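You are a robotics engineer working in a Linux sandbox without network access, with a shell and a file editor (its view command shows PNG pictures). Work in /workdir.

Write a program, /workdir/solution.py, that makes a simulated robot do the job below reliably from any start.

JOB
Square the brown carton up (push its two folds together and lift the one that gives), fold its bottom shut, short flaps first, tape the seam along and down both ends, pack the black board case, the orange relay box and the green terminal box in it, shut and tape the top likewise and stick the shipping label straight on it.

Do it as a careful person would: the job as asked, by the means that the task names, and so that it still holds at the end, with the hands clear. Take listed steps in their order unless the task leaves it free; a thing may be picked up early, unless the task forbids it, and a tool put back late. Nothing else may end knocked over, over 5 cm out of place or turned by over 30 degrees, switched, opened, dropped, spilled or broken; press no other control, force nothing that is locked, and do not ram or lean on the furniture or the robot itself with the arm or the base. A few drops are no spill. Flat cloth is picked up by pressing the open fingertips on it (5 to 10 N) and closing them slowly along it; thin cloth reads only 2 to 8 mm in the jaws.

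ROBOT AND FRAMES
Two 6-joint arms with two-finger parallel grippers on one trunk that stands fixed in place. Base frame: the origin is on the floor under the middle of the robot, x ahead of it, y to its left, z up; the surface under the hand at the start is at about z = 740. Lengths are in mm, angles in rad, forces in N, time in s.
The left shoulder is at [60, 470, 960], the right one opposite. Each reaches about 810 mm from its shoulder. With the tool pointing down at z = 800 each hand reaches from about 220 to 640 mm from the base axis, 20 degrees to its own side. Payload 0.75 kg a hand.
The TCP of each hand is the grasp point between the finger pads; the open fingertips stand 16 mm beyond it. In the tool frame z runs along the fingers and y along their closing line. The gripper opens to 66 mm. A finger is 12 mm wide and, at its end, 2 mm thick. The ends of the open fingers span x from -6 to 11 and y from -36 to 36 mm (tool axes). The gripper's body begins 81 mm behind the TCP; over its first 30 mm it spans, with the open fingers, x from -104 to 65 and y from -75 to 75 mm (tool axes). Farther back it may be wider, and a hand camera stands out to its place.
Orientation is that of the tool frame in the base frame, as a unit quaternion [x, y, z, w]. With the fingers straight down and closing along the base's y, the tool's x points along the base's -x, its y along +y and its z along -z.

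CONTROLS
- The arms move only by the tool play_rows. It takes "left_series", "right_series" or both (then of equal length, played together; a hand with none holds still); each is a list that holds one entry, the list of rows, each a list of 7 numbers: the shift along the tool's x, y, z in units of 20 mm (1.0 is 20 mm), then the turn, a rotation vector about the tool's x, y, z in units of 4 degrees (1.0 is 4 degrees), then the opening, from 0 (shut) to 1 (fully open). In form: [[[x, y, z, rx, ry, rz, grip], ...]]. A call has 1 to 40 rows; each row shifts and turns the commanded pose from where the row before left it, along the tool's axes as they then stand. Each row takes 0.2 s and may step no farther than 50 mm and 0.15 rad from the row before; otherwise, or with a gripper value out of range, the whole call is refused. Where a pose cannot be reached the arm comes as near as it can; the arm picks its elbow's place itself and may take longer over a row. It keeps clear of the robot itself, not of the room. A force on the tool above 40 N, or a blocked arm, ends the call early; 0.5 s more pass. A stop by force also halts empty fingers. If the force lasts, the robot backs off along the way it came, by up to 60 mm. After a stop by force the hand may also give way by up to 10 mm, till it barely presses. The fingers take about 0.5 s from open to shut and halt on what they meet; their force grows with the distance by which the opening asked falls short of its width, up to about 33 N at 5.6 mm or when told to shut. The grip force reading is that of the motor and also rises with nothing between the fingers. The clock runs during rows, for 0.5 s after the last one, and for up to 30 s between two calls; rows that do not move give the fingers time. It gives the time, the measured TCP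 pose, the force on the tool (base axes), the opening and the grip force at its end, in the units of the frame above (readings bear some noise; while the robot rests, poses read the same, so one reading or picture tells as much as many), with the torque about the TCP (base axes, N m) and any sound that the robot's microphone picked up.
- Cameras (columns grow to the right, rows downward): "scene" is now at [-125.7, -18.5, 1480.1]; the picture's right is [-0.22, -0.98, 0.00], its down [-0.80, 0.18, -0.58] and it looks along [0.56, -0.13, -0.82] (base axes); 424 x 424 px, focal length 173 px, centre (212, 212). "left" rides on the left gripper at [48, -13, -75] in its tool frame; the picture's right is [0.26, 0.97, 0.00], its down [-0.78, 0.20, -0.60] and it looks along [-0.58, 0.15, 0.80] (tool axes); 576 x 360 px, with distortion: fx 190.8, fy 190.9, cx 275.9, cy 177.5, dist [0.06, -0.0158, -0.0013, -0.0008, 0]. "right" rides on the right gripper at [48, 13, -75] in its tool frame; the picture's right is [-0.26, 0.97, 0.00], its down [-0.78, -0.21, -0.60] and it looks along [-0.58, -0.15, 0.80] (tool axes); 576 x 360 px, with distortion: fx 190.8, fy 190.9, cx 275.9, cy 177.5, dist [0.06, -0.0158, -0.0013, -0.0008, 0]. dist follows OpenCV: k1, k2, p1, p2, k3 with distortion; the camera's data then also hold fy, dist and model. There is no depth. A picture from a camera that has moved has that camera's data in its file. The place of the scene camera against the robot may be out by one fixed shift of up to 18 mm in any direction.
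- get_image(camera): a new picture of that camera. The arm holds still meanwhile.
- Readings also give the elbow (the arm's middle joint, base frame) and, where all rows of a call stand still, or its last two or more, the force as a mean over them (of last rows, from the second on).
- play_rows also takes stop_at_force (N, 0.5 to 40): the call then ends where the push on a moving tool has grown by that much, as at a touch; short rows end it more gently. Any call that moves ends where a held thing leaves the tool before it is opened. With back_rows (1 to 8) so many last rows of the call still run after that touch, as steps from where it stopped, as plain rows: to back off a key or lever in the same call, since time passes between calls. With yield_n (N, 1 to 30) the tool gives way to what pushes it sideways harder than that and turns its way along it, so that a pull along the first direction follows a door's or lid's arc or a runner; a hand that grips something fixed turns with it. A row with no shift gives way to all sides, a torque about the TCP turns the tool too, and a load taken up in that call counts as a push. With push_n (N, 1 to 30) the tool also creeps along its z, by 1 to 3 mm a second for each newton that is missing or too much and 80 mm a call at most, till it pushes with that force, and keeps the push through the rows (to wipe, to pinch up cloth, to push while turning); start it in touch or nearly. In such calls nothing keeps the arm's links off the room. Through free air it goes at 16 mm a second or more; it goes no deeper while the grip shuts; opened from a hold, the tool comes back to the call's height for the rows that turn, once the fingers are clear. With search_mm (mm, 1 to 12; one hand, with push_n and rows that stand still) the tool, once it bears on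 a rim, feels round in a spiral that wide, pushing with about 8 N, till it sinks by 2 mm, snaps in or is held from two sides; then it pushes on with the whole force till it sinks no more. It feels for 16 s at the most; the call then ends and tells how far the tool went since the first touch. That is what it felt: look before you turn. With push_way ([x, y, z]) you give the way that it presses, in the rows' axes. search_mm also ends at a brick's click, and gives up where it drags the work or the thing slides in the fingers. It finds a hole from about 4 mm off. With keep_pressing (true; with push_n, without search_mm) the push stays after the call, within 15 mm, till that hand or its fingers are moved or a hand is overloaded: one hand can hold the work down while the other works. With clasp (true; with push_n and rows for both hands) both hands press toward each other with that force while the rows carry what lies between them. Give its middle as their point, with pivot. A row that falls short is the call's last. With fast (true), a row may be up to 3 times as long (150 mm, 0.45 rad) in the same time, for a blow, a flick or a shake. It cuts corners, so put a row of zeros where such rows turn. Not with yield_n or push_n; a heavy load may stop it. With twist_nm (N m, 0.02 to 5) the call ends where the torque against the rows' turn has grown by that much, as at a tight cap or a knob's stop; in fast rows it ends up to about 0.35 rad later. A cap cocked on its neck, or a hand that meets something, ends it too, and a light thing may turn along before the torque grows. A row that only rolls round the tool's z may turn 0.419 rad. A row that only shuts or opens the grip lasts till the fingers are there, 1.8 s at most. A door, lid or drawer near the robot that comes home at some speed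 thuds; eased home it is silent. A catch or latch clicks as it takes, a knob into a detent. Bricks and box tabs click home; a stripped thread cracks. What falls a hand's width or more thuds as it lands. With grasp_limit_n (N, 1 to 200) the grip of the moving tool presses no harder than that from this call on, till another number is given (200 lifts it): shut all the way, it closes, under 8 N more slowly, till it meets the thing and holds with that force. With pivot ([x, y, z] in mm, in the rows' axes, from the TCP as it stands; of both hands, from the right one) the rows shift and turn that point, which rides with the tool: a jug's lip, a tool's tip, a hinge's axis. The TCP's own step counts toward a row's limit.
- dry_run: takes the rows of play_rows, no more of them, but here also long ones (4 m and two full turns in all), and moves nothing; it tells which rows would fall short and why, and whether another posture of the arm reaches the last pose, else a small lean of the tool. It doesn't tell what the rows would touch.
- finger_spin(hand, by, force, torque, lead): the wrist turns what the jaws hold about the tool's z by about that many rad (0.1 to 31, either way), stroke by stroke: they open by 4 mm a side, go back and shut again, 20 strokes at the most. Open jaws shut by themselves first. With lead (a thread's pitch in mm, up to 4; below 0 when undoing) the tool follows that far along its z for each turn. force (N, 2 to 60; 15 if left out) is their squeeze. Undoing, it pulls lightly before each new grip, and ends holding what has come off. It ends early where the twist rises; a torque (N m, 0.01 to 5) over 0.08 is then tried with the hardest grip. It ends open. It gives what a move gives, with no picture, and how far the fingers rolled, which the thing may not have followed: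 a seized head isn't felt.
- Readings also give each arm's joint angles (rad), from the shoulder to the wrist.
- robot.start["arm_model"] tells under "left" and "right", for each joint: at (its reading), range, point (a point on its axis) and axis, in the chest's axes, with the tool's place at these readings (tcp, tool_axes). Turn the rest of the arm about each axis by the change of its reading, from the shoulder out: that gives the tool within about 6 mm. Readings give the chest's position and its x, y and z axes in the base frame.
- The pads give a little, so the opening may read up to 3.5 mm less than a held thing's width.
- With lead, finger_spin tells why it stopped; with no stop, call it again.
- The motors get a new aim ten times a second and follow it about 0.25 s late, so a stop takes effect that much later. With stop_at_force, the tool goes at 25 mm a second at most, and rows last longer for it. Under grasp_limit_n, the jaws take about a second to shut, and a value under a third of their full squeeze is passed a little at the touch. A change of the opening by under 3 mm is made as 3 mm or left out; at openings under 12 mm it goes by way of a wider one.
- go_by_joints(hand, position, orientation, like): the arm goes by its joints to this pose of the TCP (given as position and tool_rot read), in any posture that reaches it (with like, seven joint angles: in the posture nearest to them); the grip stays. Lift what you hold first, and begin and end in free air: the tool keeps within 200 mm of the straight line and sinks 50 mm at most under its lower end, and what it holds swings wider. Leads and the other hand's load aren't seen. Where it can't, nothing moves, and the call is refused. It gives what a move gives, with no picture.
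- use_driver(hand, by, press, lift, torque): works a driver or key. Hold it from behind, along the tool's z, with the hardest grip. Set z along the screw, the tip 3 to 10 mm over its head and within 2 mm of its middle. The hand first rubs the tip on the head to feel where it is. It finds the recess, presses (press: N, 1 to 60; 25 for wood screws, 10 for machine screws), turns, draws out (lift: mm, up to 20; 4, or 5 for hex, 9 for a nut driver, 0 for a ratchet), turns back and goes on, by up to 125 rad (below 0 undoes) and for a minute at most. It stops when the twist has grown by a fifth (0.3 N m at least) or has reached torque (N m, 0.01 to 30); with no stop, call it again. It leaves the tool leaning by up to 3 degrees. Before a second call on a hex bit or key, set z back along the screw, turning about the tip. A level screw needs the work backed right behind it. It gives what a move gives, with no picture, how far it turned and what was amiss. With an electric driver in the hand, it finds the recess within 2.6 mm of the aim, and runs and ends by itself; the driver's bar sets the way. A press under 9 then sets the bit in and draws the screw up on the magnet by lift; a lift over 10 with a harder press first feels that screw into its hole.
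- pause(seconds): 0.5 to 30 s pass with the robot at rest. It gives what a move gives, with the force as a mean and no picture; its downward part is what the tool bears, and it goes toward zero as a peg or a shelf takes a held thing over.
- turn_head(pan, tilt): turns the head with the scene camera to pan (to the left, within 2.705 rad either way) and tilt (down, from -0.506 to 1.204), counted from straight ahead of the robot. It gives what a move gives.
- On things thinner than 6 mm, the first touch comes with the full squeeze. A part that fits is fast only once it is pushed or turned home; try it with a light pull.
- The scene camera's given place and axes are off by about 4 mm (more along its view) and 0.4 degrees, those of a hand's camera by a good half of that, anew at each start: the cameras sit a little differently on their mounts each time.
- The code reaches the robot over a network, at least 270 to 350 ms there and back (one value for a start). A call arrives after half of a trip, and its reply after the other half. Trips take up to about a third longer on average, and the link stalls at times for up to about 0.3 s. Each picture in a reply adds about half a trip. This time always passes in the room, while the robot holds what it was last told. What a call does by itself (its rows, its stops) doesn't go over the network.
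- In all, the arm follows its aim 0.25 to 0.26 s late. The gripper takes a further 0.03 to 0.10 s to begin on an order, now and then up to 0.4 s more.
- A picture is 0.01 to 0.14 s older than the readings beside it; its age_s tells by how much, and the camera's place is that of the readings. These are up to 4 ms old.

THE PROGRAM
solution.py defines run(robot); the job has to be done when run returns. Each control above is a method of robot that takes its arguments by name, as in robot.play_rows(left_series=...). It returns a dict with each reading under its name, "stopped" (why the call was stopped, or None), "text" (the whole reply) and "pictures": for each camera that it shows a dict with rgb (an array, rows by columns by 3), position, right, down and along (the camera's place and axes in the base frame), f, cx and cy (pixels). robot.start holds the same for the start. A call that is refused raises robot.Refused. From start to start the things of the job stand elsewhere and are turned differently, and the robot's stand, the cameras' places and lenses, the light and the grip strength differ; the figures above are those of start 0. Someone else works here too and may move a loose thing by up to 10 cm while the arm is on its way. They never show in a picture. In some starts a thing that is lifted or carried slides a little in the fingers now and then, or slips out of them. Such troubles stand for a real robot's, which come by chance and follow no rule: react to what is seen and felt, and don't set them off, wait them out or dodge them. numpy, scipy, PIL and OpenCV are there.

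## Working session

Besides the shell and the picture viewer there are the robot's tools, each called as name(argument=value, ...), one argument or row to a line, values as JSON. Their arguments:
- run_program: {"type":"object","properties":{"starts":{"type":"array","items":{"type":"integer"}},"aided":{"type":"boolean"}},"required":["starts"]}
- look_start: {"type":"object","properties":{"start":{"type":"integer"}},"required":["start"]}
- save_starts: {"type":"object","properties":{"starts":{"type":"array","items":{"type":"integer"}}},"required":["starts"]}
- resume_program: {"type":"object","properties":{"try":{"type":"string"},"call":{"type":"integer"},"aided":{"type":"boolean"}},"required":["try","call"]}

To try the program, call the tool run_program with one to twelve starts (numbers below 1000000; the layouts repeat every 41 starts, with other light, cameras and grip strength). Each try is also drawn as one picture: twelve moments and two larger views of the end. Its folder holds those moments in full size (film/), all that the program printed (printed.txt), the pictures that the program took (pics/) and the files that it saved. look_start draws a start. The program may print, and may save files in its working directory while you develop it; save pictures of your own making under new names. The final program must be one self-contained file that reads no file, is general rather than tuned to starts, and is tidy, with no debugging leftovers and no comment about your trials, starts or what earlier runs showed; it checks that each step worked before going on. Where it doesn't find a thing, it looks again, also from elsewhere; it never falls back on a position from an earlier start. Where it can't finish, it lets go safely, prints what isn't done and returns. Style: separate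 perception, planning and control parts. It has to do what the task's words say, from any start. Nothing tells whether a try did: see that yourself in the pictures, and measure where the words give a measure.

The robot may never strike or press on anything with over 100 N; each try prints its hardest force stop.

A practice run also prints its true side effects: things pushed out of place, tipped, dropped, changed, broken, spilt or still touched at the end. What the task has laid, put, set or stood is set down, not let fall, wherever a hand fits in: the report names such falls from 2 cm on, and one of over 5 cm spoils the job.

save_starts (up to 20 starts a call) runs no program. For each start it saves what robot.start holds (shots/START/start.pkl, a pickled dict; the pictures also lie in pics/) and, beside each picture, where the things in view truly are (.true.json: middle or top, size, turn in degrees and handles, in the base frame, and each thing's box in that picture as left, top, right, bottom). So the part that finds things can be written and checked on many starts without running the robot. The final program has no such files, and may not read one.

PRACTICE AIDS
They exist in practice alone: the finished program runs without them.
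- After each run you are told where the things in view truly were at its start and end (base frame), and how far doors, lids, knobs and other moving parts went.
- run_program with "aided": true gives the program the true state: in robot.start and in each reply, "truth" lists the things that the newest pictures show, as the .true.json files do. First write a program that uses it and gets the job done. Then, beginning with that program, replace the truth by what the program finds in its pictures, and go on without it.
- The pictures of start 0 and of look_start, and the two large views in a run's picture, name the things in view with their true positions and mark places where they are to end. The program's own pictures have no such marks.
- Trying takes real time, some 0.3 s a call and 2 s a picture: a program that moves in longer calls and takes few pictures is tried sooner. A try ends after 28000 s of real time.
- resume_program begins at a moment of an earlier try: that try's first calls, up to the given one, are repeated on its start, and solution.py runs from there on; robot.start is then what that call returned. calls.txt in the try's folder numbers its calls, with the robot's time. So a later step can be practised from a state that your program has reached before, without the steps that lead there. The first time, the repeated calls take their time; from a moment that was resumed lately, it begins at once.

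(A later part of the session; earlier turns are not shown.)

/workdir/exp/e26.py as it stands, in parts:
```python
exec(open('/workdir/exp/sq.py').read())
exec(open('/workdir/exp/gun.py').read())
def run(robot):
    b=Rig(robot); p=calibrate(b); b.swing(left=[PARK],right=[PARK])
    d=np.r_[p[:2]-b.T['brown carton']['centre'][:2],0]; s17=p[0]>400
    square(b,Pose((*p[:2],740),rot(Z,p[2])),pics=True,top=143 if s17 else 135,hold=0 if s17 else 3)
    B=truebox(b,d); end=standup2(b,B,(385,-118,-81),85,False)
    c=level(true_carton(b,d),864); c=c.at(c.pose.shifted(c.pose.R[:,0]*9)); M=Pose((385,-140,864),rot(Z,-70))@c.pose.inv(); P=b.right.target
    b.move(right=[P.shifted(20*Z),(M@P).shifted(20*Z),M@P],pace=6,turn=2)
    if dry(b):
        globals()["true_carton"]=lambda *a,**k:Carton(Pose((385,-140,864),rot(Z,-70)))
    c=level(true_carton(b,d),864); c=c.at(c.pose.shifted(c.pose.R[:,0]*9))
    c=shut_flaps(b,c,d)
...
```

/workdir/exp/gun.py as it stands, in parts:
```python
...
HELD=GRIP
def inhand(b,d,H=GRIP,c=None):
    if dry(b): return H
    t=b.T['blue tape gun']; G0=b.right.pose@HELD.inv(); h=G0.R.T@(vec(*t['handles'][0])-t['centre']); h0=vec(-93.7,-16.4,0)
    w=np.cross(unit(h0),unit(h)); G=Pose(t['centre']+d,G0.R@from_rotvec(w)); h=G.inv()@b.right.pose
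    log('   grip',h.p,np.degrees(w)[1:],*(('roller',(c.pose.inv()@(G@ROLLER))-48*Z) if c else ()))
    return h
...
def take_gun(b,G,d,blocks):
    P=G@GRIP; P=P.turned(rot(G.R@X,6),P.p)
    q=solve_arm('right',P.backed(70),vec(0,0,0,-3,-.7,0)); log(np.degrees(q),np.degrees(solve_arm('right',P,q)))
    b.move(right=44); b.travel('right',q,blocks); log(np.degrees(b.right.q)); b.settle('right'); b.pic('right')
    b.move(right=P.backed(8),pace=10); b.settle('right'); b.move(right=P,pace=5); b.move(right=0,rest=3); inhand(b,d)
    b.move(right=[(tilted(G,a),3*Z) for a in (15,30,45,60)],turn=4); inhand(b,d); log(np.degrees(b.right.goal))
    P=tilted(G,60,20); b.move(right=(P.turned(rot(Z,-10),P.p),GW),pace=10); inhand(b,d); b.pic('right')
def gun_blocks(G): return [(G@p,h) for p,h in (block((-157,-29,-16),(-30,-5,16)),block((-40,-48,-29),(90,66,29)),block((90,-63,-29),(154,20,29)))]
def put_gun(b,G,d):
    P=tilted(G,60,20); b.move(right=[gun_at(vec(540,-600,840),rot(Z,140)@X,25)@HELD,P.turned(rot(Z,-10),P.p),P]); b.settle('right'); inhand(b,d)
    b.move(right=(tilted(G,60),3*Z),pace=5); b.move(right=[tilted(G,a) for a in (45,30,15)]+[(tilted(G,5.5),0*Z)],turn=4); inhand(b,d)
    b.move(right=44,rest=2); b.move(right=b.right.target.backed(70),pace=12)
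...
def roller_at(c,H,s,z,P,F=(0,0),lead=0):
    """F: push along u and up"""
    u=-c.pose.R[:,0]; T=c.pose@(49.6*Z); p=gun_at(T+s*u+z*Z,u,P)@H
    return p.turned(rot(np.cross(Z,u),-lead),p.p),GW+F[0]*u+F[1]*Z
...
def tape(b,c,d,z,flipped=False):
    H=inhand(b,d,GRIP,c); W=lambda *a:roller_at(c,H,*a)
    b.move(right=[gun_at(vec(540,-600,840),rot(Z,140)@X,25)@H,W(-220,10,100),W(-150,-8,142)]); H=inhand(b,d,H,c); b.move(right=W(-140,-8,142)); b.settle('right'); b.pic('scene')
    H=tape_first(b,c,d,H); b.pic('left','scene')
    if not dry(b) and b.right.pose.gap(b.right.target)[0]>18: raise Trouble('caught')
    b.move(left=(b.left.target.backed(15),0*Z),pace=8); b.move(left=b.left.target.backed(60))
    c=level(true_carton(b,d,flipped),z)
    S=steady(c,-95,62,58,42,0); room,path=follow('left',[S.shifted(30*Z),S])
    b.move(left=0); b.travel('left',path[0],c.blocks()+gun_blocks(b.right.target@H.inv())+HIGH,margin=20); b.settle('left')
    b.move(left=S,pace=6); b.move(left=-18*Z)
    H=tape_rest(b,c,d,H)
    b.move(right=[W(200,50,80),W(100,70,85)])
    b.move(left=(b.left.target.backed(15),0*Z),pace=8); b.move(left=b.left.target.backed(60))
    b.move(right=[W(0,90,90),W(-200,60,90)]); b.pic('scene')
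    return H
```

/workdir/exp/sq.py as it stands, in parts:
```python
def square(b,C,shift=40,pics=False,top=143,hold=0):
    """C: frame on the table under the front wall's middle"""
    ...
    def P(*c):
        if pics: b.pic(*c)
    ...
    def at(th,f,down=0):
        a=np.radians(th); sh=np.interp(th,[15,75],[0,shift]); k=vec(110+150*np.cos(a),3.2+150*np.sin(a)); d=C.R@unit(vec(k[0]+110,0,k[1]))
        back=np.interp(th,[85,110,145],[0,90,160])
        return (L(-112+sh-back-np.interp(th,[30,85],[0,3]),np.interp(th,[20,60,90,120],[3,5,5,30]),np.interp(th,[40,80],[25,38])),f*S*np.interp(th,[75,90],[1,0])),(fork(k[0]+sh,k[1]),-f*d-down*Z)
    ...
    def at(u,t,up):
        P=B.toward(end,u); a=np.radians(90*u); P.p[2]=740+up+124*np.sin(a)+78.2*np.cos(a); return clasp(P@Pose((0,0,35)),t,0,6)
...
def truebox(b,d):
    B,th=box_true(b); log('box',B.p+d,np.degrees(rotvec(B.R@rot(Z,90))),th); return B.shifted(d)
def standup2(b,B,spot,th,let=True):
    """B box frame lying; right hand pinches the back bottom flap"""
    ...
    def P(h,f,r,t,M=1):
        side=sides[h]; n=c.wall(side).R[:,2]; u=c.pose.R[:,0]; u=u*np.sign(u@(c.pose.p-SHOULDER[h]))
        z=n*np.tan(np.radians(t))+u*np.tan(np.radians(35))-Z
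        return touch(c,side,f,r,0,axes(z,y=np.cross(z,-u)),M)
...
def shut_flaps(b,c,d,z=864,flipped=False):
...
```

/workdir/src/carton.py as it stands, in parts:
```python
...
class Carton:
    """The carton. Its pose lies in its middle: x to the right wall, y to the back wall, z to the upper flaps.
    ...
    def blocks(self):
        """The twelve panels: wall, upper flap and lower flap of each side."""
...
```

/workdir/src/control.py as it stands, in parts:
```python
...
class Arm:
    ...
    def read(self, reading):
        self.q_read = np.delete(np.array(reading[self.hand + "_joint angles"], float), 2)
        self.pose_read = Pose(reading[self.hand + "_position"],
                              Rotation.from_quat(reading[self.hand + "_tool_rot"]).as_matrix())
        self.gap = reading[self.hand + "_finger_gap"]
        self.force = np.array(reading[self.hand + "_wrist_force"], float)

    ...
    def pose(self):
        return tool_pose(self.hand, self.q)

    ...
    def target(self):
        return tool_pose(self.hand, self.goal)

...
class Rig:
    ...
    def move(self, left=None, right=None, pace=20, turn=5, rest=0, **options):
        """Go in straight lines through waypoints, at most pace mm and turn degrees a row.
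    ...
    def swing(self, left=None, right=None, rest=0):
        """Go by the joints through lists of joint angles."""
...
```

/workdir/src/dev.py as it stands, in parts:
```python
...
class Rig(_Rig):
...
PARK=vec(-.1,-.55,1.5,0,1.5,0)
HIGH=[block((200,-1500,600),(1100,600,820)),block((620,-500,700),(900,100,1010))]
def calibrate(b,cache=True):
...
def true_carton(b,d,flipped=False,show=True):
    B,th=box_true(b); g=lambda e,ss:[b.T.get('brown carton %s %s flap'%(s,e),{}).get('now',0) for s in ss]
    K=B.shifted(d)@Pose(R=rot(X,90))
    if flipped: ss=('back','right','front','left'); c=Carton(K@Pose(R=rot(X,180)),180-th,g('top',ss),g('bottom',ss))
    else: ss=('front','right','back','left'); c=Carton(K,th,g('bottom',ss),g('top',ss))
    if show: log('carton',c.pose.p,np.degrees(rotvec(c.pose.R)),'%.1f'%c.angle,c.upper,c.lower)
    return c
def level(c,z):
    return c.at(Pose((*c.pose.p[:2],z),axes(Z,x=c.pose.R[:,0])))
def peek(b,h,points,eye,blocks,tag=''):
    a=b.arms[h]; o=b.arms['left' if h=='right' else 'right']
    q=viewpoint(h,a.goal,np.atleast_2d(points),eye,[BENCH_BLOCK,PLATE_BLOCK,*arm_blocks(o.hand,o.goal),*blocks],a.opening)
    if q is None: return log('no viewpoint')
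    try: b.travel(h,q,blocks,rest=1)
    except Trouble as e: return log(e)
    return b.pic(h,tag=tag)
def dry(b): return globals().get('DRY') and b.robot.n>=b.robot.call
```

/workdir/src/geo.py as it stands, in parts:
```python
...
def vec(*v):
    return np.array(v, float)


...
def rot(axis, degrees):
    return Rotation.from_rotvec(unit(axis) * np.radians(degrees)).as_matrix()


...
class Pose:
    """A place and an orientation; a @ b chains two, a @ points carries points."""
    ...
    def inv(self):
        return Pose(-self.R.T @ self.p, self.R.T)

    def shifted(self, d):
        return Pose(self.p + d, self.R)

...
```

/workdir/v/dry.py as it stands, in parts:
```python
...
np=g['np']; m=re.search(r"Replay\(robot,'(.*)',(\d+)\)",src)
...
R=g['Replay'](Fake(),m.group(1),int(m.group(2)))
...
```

```bash
cd /workdir; cat > exp/e27.py <<'E'
exec(open('/workdir/exp/sq.py').read())
exec(open('/workdir/exp/gun.py').read())
SPOT=Pose((380,-150,864),rot(Z,-65))
def part1(b):
    p=calibrate(b); b.swing(left=[PARK],right=[PARK])
    d=np.r_[p[:2]-b.T['brown carton']['centre'][:2],0]; s17=p[0]>400
    square(b,Pose((*p[:2],740),rot(Z,p[2])),pics=True,top=143 if s17 else 135,hold=0 if s17 else 3)
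    B=truebox(b,d); standup2(b,B,(385,-118,-81),85,False)
    c=level(true_carton(b,d),864); c=c.at(c.pose.shifted(c.pose.R[:,0]*9)); M=SPOT.shifted(vec(5,-8,0))@c.pose.inv(); P=b.right.target
    b.move(right=[P.shifted(20*Z),(M@P).shifted(20*Z),(M@P).shifted(4*Z)],pace=6,turn=2)
    if dry(b): globals()["true_carton"]=lambda *a,**k:Carton(SPOT.shifted(vec(5,-8,0)))
    c=level(true_carton(b,d),864); c=c.at(c.pose.shifted(c.pose.R[:,0]*9))
    c=shut_flaps(b,c,d)
    t=b.T['blue tape gun']; G=Pose(t['centre'],rot(Z,t['yaw'])).shifted(d)
    take_gun(b,G,d,c.blocks()+HIGH)
    tape(b,c,d,864)
    c=level(true_carton(b,d),864); blocks=c.blocks()+HIGH+gun_blocks(b.right.target@HELD.inv())
    b.move(left=66); peek(b,'left',c.pose@np.array([(-113,0,50),(-113,0,-50)]),c.pose@vec(-230,0,60),blocks)
    b.move(right=roller_at(c,GRIP,-330,60,90))
    put_gun(b,G,d)
    peek(b,'right',c.pose@np.array([(113,0,50),(113,0,-50)]),c.pose@vec(240,0,60),c.blocks()+HIGH)
    return c,d,G
def run(robot):
    b=Rig(robot); part1(b)
E
./mk exp/e27.py 031_start17 33; timeout 250 python3 v/dry.py | tail -3
```

```text
22:01:33
[ -39.8   48.1   91.1 -142.1  -91.1  -62.4]

#123 pic right 
```

resume_program(
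  try="031_start17",
  call=33,
  aided=true,
)

```text
start 17: the program crashed; ended at 313 s after 94 calls; force stops 0; side effects: sp gun is still touched; picture: runs/044_start17/film.png
truly, at the start (base frame, mm): brown carton middle [425.0, -135.0, 742.0], turned -90.0 degrees; black board case middle [479.0, 236.0, 753.0], turned 173.0 degrees; brown carton inside top [383.0, -135.0, 818.0], turned -90.0 degrees; orange relay box middle [367.0, 69.0, 757.0], turned 174.0 degrees; green terminal box middle [341.0, 196.0, 755.0], turned 75.0 degrees; shipping label middle [535.0, 110.0, 815.0], turned -90.0 degrees; brown carton back bottom flap middle [339.0, -285.0, 751.0], turned to 0.0 degrees (shut 90.0, open 0.0); brown carton front bottom flap middle [339.0, -135.0, 742.0], turned to 0.0 degrees (shut 90.0, open 0.0); brown carton back wall middle [425.0, -285.0, 751.0], turned to 178.0 degrees (shut 90.0, open 0.0); brown carton left bottom flap middle [343.0, -100.0, 748.0], turned to 0.0 degrees (shut 90.0, open 0.0); brown carton left wall middle [425.0, -100.0, 748.0], turned to 2.0 degrees (shut 90.0, open 0.0); brown carton back top flap middle [511.0, -285.0, 751.0], turned to 0.0 degrees (shut 90.0, open 0.0); brown carton front top flap middle [511.0, -135.0, 742.0], turned to 0.0 degrees (shut 90.0, open 0.0); brown carton left top flap middle [507.0, -100.0, 748.0], turned to 0.0 degrees (shut 90.0, open 0.0); label feeder middle [561.0, 110.0, 777.0], turned -90.0 degrees; blue tape gun middle [449.0, -533.0, 769.0], turned 5.0 degrees
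truly, at the end (base frame, mm): brown carton middle [307.0, -186.0, 864.0], turned -68.0 degrees; black board case middle [479.0, 236.0, 753.0], turned 173.0 degrees; brown carton inside top [377.0, -157.0, 906.0], turned -68.0 degrees; orange relay box middle [367.0, 69.0, 757.0], turned 174.0 degrees; green terminal box middle [341.0, 196.0, 755.0], turned 75.0 degrees; shipping label middle [535.0, 110.0, 815.0], turned -90.0 degrees; blue tape gun middle [355.0, -99.0, 1126.0], turned -21.0 degrees; brown carton left bottom flap middle [349.0, -91.0, 908.0], turned to 89.8 degrees (shut 90.0, open 0.0); brown carton left wall middle [336.0, -55.0, 864.0], turned to 88.2 degrees (shut 90.0, open 0.0); brown carton back bottom flap middle [415.0, -146.0, 912.0], turned to 90.1 degrees (shut 90.0, open 0.0); brown carton back wall middle [450.0, -131.0, 864.0], turned to 91.8 degrees (shut 90.0, open 0.0); brown carton front bottom flap middle [342.0, -171.0, 912.0], turned to 90.1 degrees (shut 90.0, open 0.0); brown carton left top flap middle [336.0, -55.0, 782.0], turned to 0.0 degrees (shut 90.0, open 0.0); brown carton back top flap middle [449.0, -132.0, 778.0], turned to 2.0 degrees (shut 90.0, open 0.0); label feeder middle [561.0, 110.0, 777.0], turned -90.0 degrees; brown carton front top flap middle [306.0, -186.0, 778.0], turned to -0.3 degrees (shut 90.0, open 0.0)
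truly, parts that move: brown carton back bottom flap turns from 90 (shut) to 0 (open) degrees: 0 at the start, 0 to 90.3 on the way, 90.1 at the end; brown carton front bottom flap turns from 90 (shut) to 0 (open) degrees: 0 at the start, -1.9 to 90.3 on the way, 90.1 at the end; brown carton back wall turns from 90 (shut) to 0 (open) degrees: 178 at the start, 91.8 to 178 on the way, 91.8 at the end; brown carton left bottom flap turns from 90 (shut) to 0 (open) degrees: 0 at the start, 0 to 99.9 on the way, 89.8 at the end; brown carton left wall turns from 90 (shut) to 0 (open) degrees: 2 at the start, 2 to 88.2 on the way, 88.2 at the end; brown carton back top flap turns from 90 (shut) to 0 (open) degrees: 0 at the start, -2.2 to 7 on the way, 2 at the end; brown carton front top flap turns from 90 (shut) to 0 (open) degrees: 0 at the start, -7.2 to 1.8 on the way, -0.3 at the end; brown carton left top flap turns from 90 (shut) to 0 (open) degrees: 0 at the start, 0 to 0 on the way, 0 at the end
Traceback (most recent call last):
  File "solution.py", line 950, in run
    def run(robot): _run(Replay(robot,'031_start17',33))
                    ~~~~^^^^^^^^^^^^^^^^^^^^^^^^^^^^^^^^
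  File "solution.py", line 947, in run
    b=Rig(robot); part1(b)
                  ~~~~~^^^
  File "solution.py", line 939, in part1
    tape(b,c,d,864)
    ~~~~^^^^^^^^^^^
  File "<string>", line 79, in tape
  File "solution.py", line 355, in move
    raise Trouble("the %s arm cannot reach %s" % (hand, pose.p.round()))
<run_path>.Trouble: the right arm cannot reach [ 470. -367. 1174.]
```

```bash
cd /workdir; ./lgg 84 | head -42 | cut -c1-170;  python3 v/show.py last 4 0.55 -9 -8 -7 -6 -5 -3 -2 -1
```

```text
22:06:18
runs/044_start17
#84 R(395 -553 761) e(1 -2 1)1 F(-6 2 6)    [-53.9 -19.1 -6.8] [1.4 0.2]
#85 R(397 -593 788) e(-1 -1 -1)1 F(-5 6 1)    [-54. -19.1 -6.5] [3.1 0.6]
[ -39.8 48.1 91.1 -142.1 -91.1 -62.4]
#86 R(396 -592 807) e(-2 -0 -2)2 F(7 -7 -12)    [-54. -18. -7.3] [6.4 0.3]
#88 R(521 -450 1003) e(-1 2 2)1 F(-7 3 -2) |carton (312 -193 864) y-65 t90    [-58.6 -15.2 -9.7] [7.4 0.4]  [145.6 -0.6 -8.4]
#89 R(521 -444 1001) e(-1 1 0)1 F(2 -0 -12) 
#90 R(522 -446 1003) e(1 -0 2)0 F(10 -3 -8) 
#91 R(521 -446 1003) e(-0 -0 2)0 F(2 -0 0) 
#92 R(521 -444 1001) e(-1 2 0)0 F(-5 1 -2) 
#94 L(342 -110 929) e(-9 -5 -2)1 F(-8 14 23) R(514 -426 999) e(-1 5 -1)3 F(2 -5 1) g22.4 heard: rip    [-58.9 -15.4 -9.6] [7.5 5.1]  [128.7 -1.1 -24.9]
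#95 L(343 -110 929) e(-9 -5 -1)1 F(-8 14 24) R(513 -426 972) e(-2 5 -2)3 F(3 -5 2) g22.4 heard: rip    [-59.8 -15.4 -8.7] [7.9 5.9]  [128.6 -0.6 -54.6]
#96 L(343 -110 929) e(-9 -5 -1)1 F(-7 13 24) R(513 -425 944) e(-1 6 -3)2 F(2 -7 2) g22.4    [-59.8 -15.4 -9. ] [7.7 6.1]  [128.6 -0.6 -82.6]
#97 L(343 -111 930) e(-9 -5 -1)1 F(-3 5 25) R(471 -332 1119) e(14 -25 -10)7 F(10 2 -4) heard: snap 
#98 L(343 -111 930) e(-9 -5 -1)1 F(-4 6 25) R(458 -306 1125) e(1 1 -4)1 F(3 -1 -10)    [-61. -15.7 -8.3] [11.3 2.2]  [105.2 14. 17.1]  grip [-61. -15.7 -8.3] [11.3 2.2] r
#99 L(343 -110 929) e(-9 -5 -1)1 F(-3 4 24) R(458 -307 1115) e(1 0 -4)4 F(1 0 6) heard: rip    [-59.3 -15.4 -9.1] [11.6 0.5]  [93. 1.2 13.5]
#100 L(343 -110 929) e(-9 -5 -1)1 F(-4 6 24) R(458 -306 1104) e(-1 7 -8)3 F(1 2 3) heard: rip    [-59.9 -15.5 -8.8] [12.1 0.1]  [66.2 0.6 13.6]
#101 L(343 -110 929) e(-9 -5 -1)1 F(-3 5 26) R(416 -220 1104) e(-3 7 -7)3 F(-4 -6 -1) heard: rip, rip, rip    [-60.3 -15.8 -7.8] [12.3 0.6]  [-27.4 0.3 12.3]
#104 L(345 -95 939) e(-2 0 -2)0 F(5 -11 -1) |carton (308 -186 864) y-67 t90 
#105 L(328 -56 982) e(-2 1 -2)0 F(6 -12 -2) 
carton [ 378. -155.4 864. ] [ -0. 0. -67.] 88.2 [90.3 90. 90.3 90. ] [-1.3 -0. 1.1 0. ]
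#106 L(327 -55 982) e(-2 2 -2)1 F(5 -11 -0) 
#107 L(399 -35 957) e(-2 0 -2)0 F(-10 8 1) 
#108 L(402 -35 959) e(1 0 0)0 F(-12 9 0) 
#109 L(402 -35 930) e(1 -0 1)0 F(2 -2 4) 
#110 L(403 -37 928) e(2 -2 -0)1 F(-4 4 18) 
#111 L(402 -38 929) e(1 -3 0)1 F(2 -1 20) R(378 -132 1106) e(-1 3 -5)1 F(-2 -9 2) |carton (307 -181 867) y-68 t90 heard: rip, rip    [-60. -16.4 -6.7] [11.8 0. ]  [-112.8
#112 L(402 -38 927) e(1 -3 -1)1 F(-1 1 20) R(292 63 1097) e(23 -59 69)25 F(0 -13 -4) |carton (308 -185 864) y-68 t90 
#113 L(402 -38 928) e(1 -3 -1)1 F(-1 -0 20) R(267 123 1033) e(-2 1 4)4 F(-0 -16 -3)    [-60.1 -18.4 -2.1] [11.3 -0.3]  [-150.8 5.8 -18.4]
#114 R(269 123 1027) e(0 0 -2)0 F(-2 2 -1) 
#115 R(269 123 1025) e(-0 0 -3)1 F(0 7 -11) 
#116 R(270 123 1032) e(1 1 3)0 F(0 17 -9)    [-59.7 -18.8 -2.2] [11. 0.]  [-140.8 7.6 -8.2]
#118 L(406 -33 927) e(5 2 -2)1 F(-2 1 20) R(274 106 1026) e(6 -3 2)2 F(-2 13 -7) g22.4 BT=2 heard: rip    [-59.3 -18.3 -2.9] [10.6 -3. ]  [-125.8 0.8 -16.4]
#119 L(406 -33 927) e(5 2 -2)1 F(-2 1 20) R(276 106 1002) e(8 -3 1)2 F(-3 3 1) g22.4 heard: rip    [-59. -18.8 -3.1] [10.8 -3.8]  [-126.2 3. -41.3]
#120 L(407 -34 928) e(6 1 -1)1 F(-2 2 20) R(277 105 972) e(9 -4 -1)2 F(-3 -1 0) g22.4    [-58.9 -18.2 -3. ] [10.7 -3.9]  [-125.8 3.8 -71.3]
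#122 L(403 -36 928) e(2 -1 -1)1 F(2 -0 20) R(278 92 1008) e(3 -1 -1)0 F(1 15 -9) g22.4    [-58.7 -17.8 -3.3] [11.3 -3.9]  [-144.1 1.9 -65.5]
#123 L(403 -36 928) e(2 -1 -1)1 F(1 -0 20) R(296 45 1066) e(1 1 0)2 F(1 16 -8) g22.1 heard: snap    [-60. -17. -3.7] [13.1 -2.5]  [-245.5 7.4 -47.8]
#125 R(347 -75 1184) e(0 0 -2)1 F(3 11 -2) g22.1 
#126 L(404 -23 936) e(-1 -0 -1)0 F(8 -8 -5) 
#127 L(422 24 968) e(-0 -1 -0)0 F(13 -11 -3) 
last 18
```

View /workdir/v/a.png

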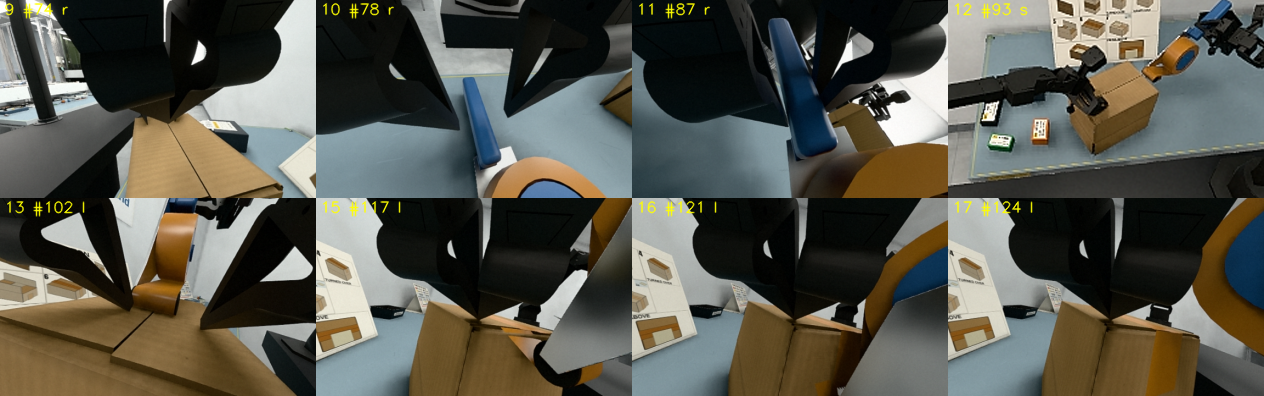

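```bash
cd /workdir && ls && wc -l src/*.py exp/sq.py exp/gun.py exp/e27.py && cat src/geo.py src/head.py src/carton.py
```

```text
__pycache__
cal
exp
lg
lgg
mk
pics
runs
shots
solution.py
src
start0
v
   45 src/base0.py
   43 src/carton.py
  179 src/control.py
  119 src/dev.py
  155 src/geo.py
    2 src/head.py
  195 src/plan.py
   29 src/replay.py
   43 src/see.py
  140 src/vision.py
  133 exp/sq.py
   80 exp/gun.py
   24 exp/e27.py
 1187 total
import numpy as np
import cv2
from scipy.spatial.transform import Rotation

# ---------------------------------------------------------------- geometry
X, Y, Z = np.eye(3)
HANDS = ("left", "right")


def vec(*v):
    return np.array(v, float)


def unit(v):
    v = np.asarray(v, float)
    return v / np.linalg.norm(v)


def rot(axis, degrees):
    return Rotation.from_rotvec(unit(axis) * np.radians(degrees)).as_matrix()


def rotvec(R):
    return Rotation.from_matrix(R).as_rotvec()


def from_rotvec(v):
    return Rotation.from_rotvec(v).as_matrix()


def axes(z, x=None, y=None):
    """Right-handed axes with the given z, and x (or y) as near as can be to the one given."""
    z = unit(z)
    if x is not None:
        x = unit(x - z * (x @ z))
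        y = np.cross(z, x)
    else:
        y = unit(y - z * (y @ z))
        x = np.cross(y, z)
    return np.column_stack([x, y, z])


class Pose:
    """A place and an orientation; a @ b chains two, a @ points carries points."""

    def __init__(self, p=(0, 0, 0), R=np.eye(3)):
        self.p, self.R = np.array(p, float), np.array(R, float)

    def __matmul__(self, other):
        if isinstance(other, Pose):
            return Pose(self.p + self.R @ other.p, self.R @ other.R)
        return np.asarray(other, float) @ self.R.T + self.p

    def inv(self):
        return Pose(-self.R.T @ self.p, self.R.T)

    def shifted(self, d):
        return Pose(self.p + d, self.R)

    def backed(self, mm):
        return Pose(self.p - mm * self.R[:, 2], self.R)

    def turned(self, R, about):
        return Pose(about + R @ (self.p - about), R @ self.R)

    def toward(self, other, t):
        return Pose(self.p + t * (other.p - self.p), self.R @ from_rotvec(t * rotvec(self.R.T @ other.R)))

    def gap(self, other):
        """Distance (mm) and angle (degrees) to another pose."""
        return np.linalg.norm(other.p - self.p), np.degrees(np.linalg.norm(rotvec(self.R.T @ other.R)))


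def wrap(degrees, period=360):
    return (degrees + period / 2) % period - period / 2


# ---------------------------------------------------------------- arm kinematics
SHOULDER = {"left": vec(60, 470, 960), "right": vec(60, -470, 960)}
SENSE = {"left": -1, "right": 1}
ELBOW_OFFSET, UPPER_ARM, FOREARM, HAND_LENGTH = 59.55, 300.0, 300.0, 199.7
JOINT_LOW = vec(-3.054, -1.815, 0.035, -3.054, -1.833, -3.054)
JOINT_HIGH = vec(3.054, 1.222, 3.107, 3.054, 2.199, 3.054)


def _rz(a):
    c, s = np.cos(a), np.sin(a)
    return np.array([[c, -s, 0], [s, c, 0], [0, 0, 1]])


def _ry(a):
    c, s = np.cos(a), np.sin(a)
    return np.array([[c, 0, s], [0, 1, 0], [-s, 0, c]])


def arm_chain(hand, q):
    """Elbow, wrist and tool pose at the six joint angles q."""
    s = SENSE[hand]
    R = _rz(s * q[0]) @ _ry(q[1])
    elbow = SHOULDER[hand] + R @ vec(ELBOW_OFFSET, 0, UPPER_ARM)
    R = R @ _ry(q[2])
    wrist = elbow + FOREARM * R[:, 2]
    R = R @ _rz(s * q[3]) @ _ry(q[4]) @ _rz(s * q[5])
    return elbow, wrist, Pose(wrist + HAND_LENGTH * R[:, 2], R)


def tool_pose(hand, q):
    return arm_chain(hand, q)[2]


def joint_torques(hand, q, forces):
    """The torques (N m) that forces (last joint affected, point, vector) put on the joints."""
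    s, shoulder = SENSE[hand], SHOULDER[hand]
    elbow, wrist, tool = arm_chain(hand, q)
    across, along = _rz(s * q[0])[:, 1], unit(wrist - elbow)
    pitch = from_rotvec(along * s * q[3]) @ across
    spins = np.array([s * Z, across, across, s * along, pitch, s * tool.R[:, 2]])
    points = np.array([shoulder, shoulder, elbow, wrist, wrist, wrist])
    return sum(1e-3 * (np.cross(at - points, force) * spins).sum(1) * (np.arange(6) <= last) for last, at, force in forces)


def weight_torques(hand, q):
    """The torques that the arm's own weight puts on its joints."""
    elbow, wrist, tool = arm_chain(hand, q)
    return joint_torques(hand, q, [(1, 0.33 * SHOULDER[hand] + 0.67 * elbow, -7.75 * Z),
                                   (2, 0.38 * elbow + 0.62 * wrist, -7.16 * Z), (4, tool @ vec(-13, 0, -89), -8.44 * Z)])


def solve_arm(hand, pose, near=None):
    """Elbow-up joint angles for a tool pose, the wrist as near as can be to `near`; None if too far."""
    s = SENSE[hand]
    w = pose.p - HAND_LENGTH * pose.R[:, 2] - SHOULDER[hand]
    upper, bend = np.hypot(ELBOW_OFFSET, UPPER_ARM), np.arctan2(ELBOW_OFFSET, UPPER_ARM)
    c = (w @ w - upper ** 2 - FOREARM ** 2) / (2 * upper * FOREARM)
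    if abs(c) > 1:
        return None
    knee = np.arccos(c)
    swing = np.arctan2(w[1], w[0])
    lift = np.arctan2(np.hypot(w[0], w[1]), w[2]) - np.arctan2(FOREARM * np.sin(knee), upper + FOREARM * c)
    M = (_rz(swing) @ _ry(lift + knee)).T @ pose.R
    a, b, g = np.arctan2(M[1, 2], M[0, 2]), np.arccos(np.clip(M[2, 2], -1, 1)), np.arctan2(M[2, 1], -M[2, 0])
    near = vec(0, 0, 0, 0, 1, 0) if near is None else near
    options = []
    for wrist in ((a, b, g), (a + np.pi, -b, g + np.pi)):
        q = vec(s * swing, lift - bend, knee + bend, s * wrist[0], wrist[1], s * wrist[2])
        q[[3, 5]] = near[[3, 5]] + wrap(q[[3, 5]] - near[[3, 5]], 2 * np.pi)
        options.append(q)
    return min(options, key=lambda q: np.abs(q - near)[3:].sum())


def joint_room(q):
    """How far (rad) the nearest joint is from its end, or the elbow from being stretched."""
    if q is None:
        return -1.0
    return min((q - JOINT_LOW).min(), (JOINT_HIGH - q).min(), q[2] - 0.3)
import itertools
from scipy import ndimage
# ---------------------------------------------------------------- the carton
BENCH = 740.0                                  # height of the bench top
LENGTH, WIDTH, HEIGHT, BOARD, FLAP = 220.0, 150.0, 96.0, 3.2, 76.0
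SUNK = 3.6                                     # a short flap's crease lies that much below a long flap's
FRONT, RIGHT, BACK, LEFT = range(4)
WALL_AXES = np.column_stack([-X, Z, Y])


class Carton:
    """The carton. Its pose lies in its middle: x to the right wall, y to the back wall, z to the upper flaps.

    angle is that of the front left corner. A flap's angle is 0 when open and 90 when shut."""

    def __init__(self, pose, angle=90.0, upper=(0, 0, 0, 0), lower=(0, 0, 0, 0)):
        self.pose, self.angle = pose, angle
        self.upper, self.lower = np.array(upper, float), np.array(lower, float)

    def at(self, pose):
        return Carton(pose, self.angle, self.upper, self.lower)

    def wall(self, side):
        """The middle of a wall: x along its creases, y to its upper flap, z inward."""
        middle = WIDTH / 2 * rot(Z, self.angle)[:, 0] if side in (FRONT, BACK) else LENGTH / 2 * X
        heading = 180 * (side // 2) + self.angle * (side % 2)
        return self.pose @ Pose(middle if side in (RIGHT, BACK) else -middle, rot(Z, heading) @ WALL_AXES) @ Pose(-BOARD / 2 * Z)

    def flap(self, side, fold, end=1):
        """The middle of the crease of an upper flap (end 1) or a lower one (-1), with the wall's axes folded along."""
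        return self.wall(side) @ Pose(end * (HEIGHT / 2 - SUNK * (side % 2)) * Y, rot(X, end * fold))

    def blocks(self):
        """The twelve panels: wall, upper flap and lower flap of each side."""
        blocks = []
        for side, span in enumerate((LENGTH, WIDTH) * 2):
            blocks.append((self.wall(side), vec(span / 2, HEIGHT / 2 - SUNK * (side % 2), BOARD / 2)))
            for end, folds in ((1, self.upper), (-1, self.lower)):
                blocks.append((self.flap(side, folds[side], end) @ Pose(end * FLAP / 2 * Y), vec(span / 2 - 3, FLAP / 2, BOARD / 2)))
        return blocks


def lying(x, y, yaw, angle=2.0):
    """The carton on its front wall, whose middle is at x, y; its bottom flaps are the upper ones."""
    return Carton(Pose((x, y, BENCH + BOARD), rot(Z, yaw) @ rot(X, 90)) @ Pose(WIDTH / 2 * rot(Z, angle)[:, 0]), angle)
```

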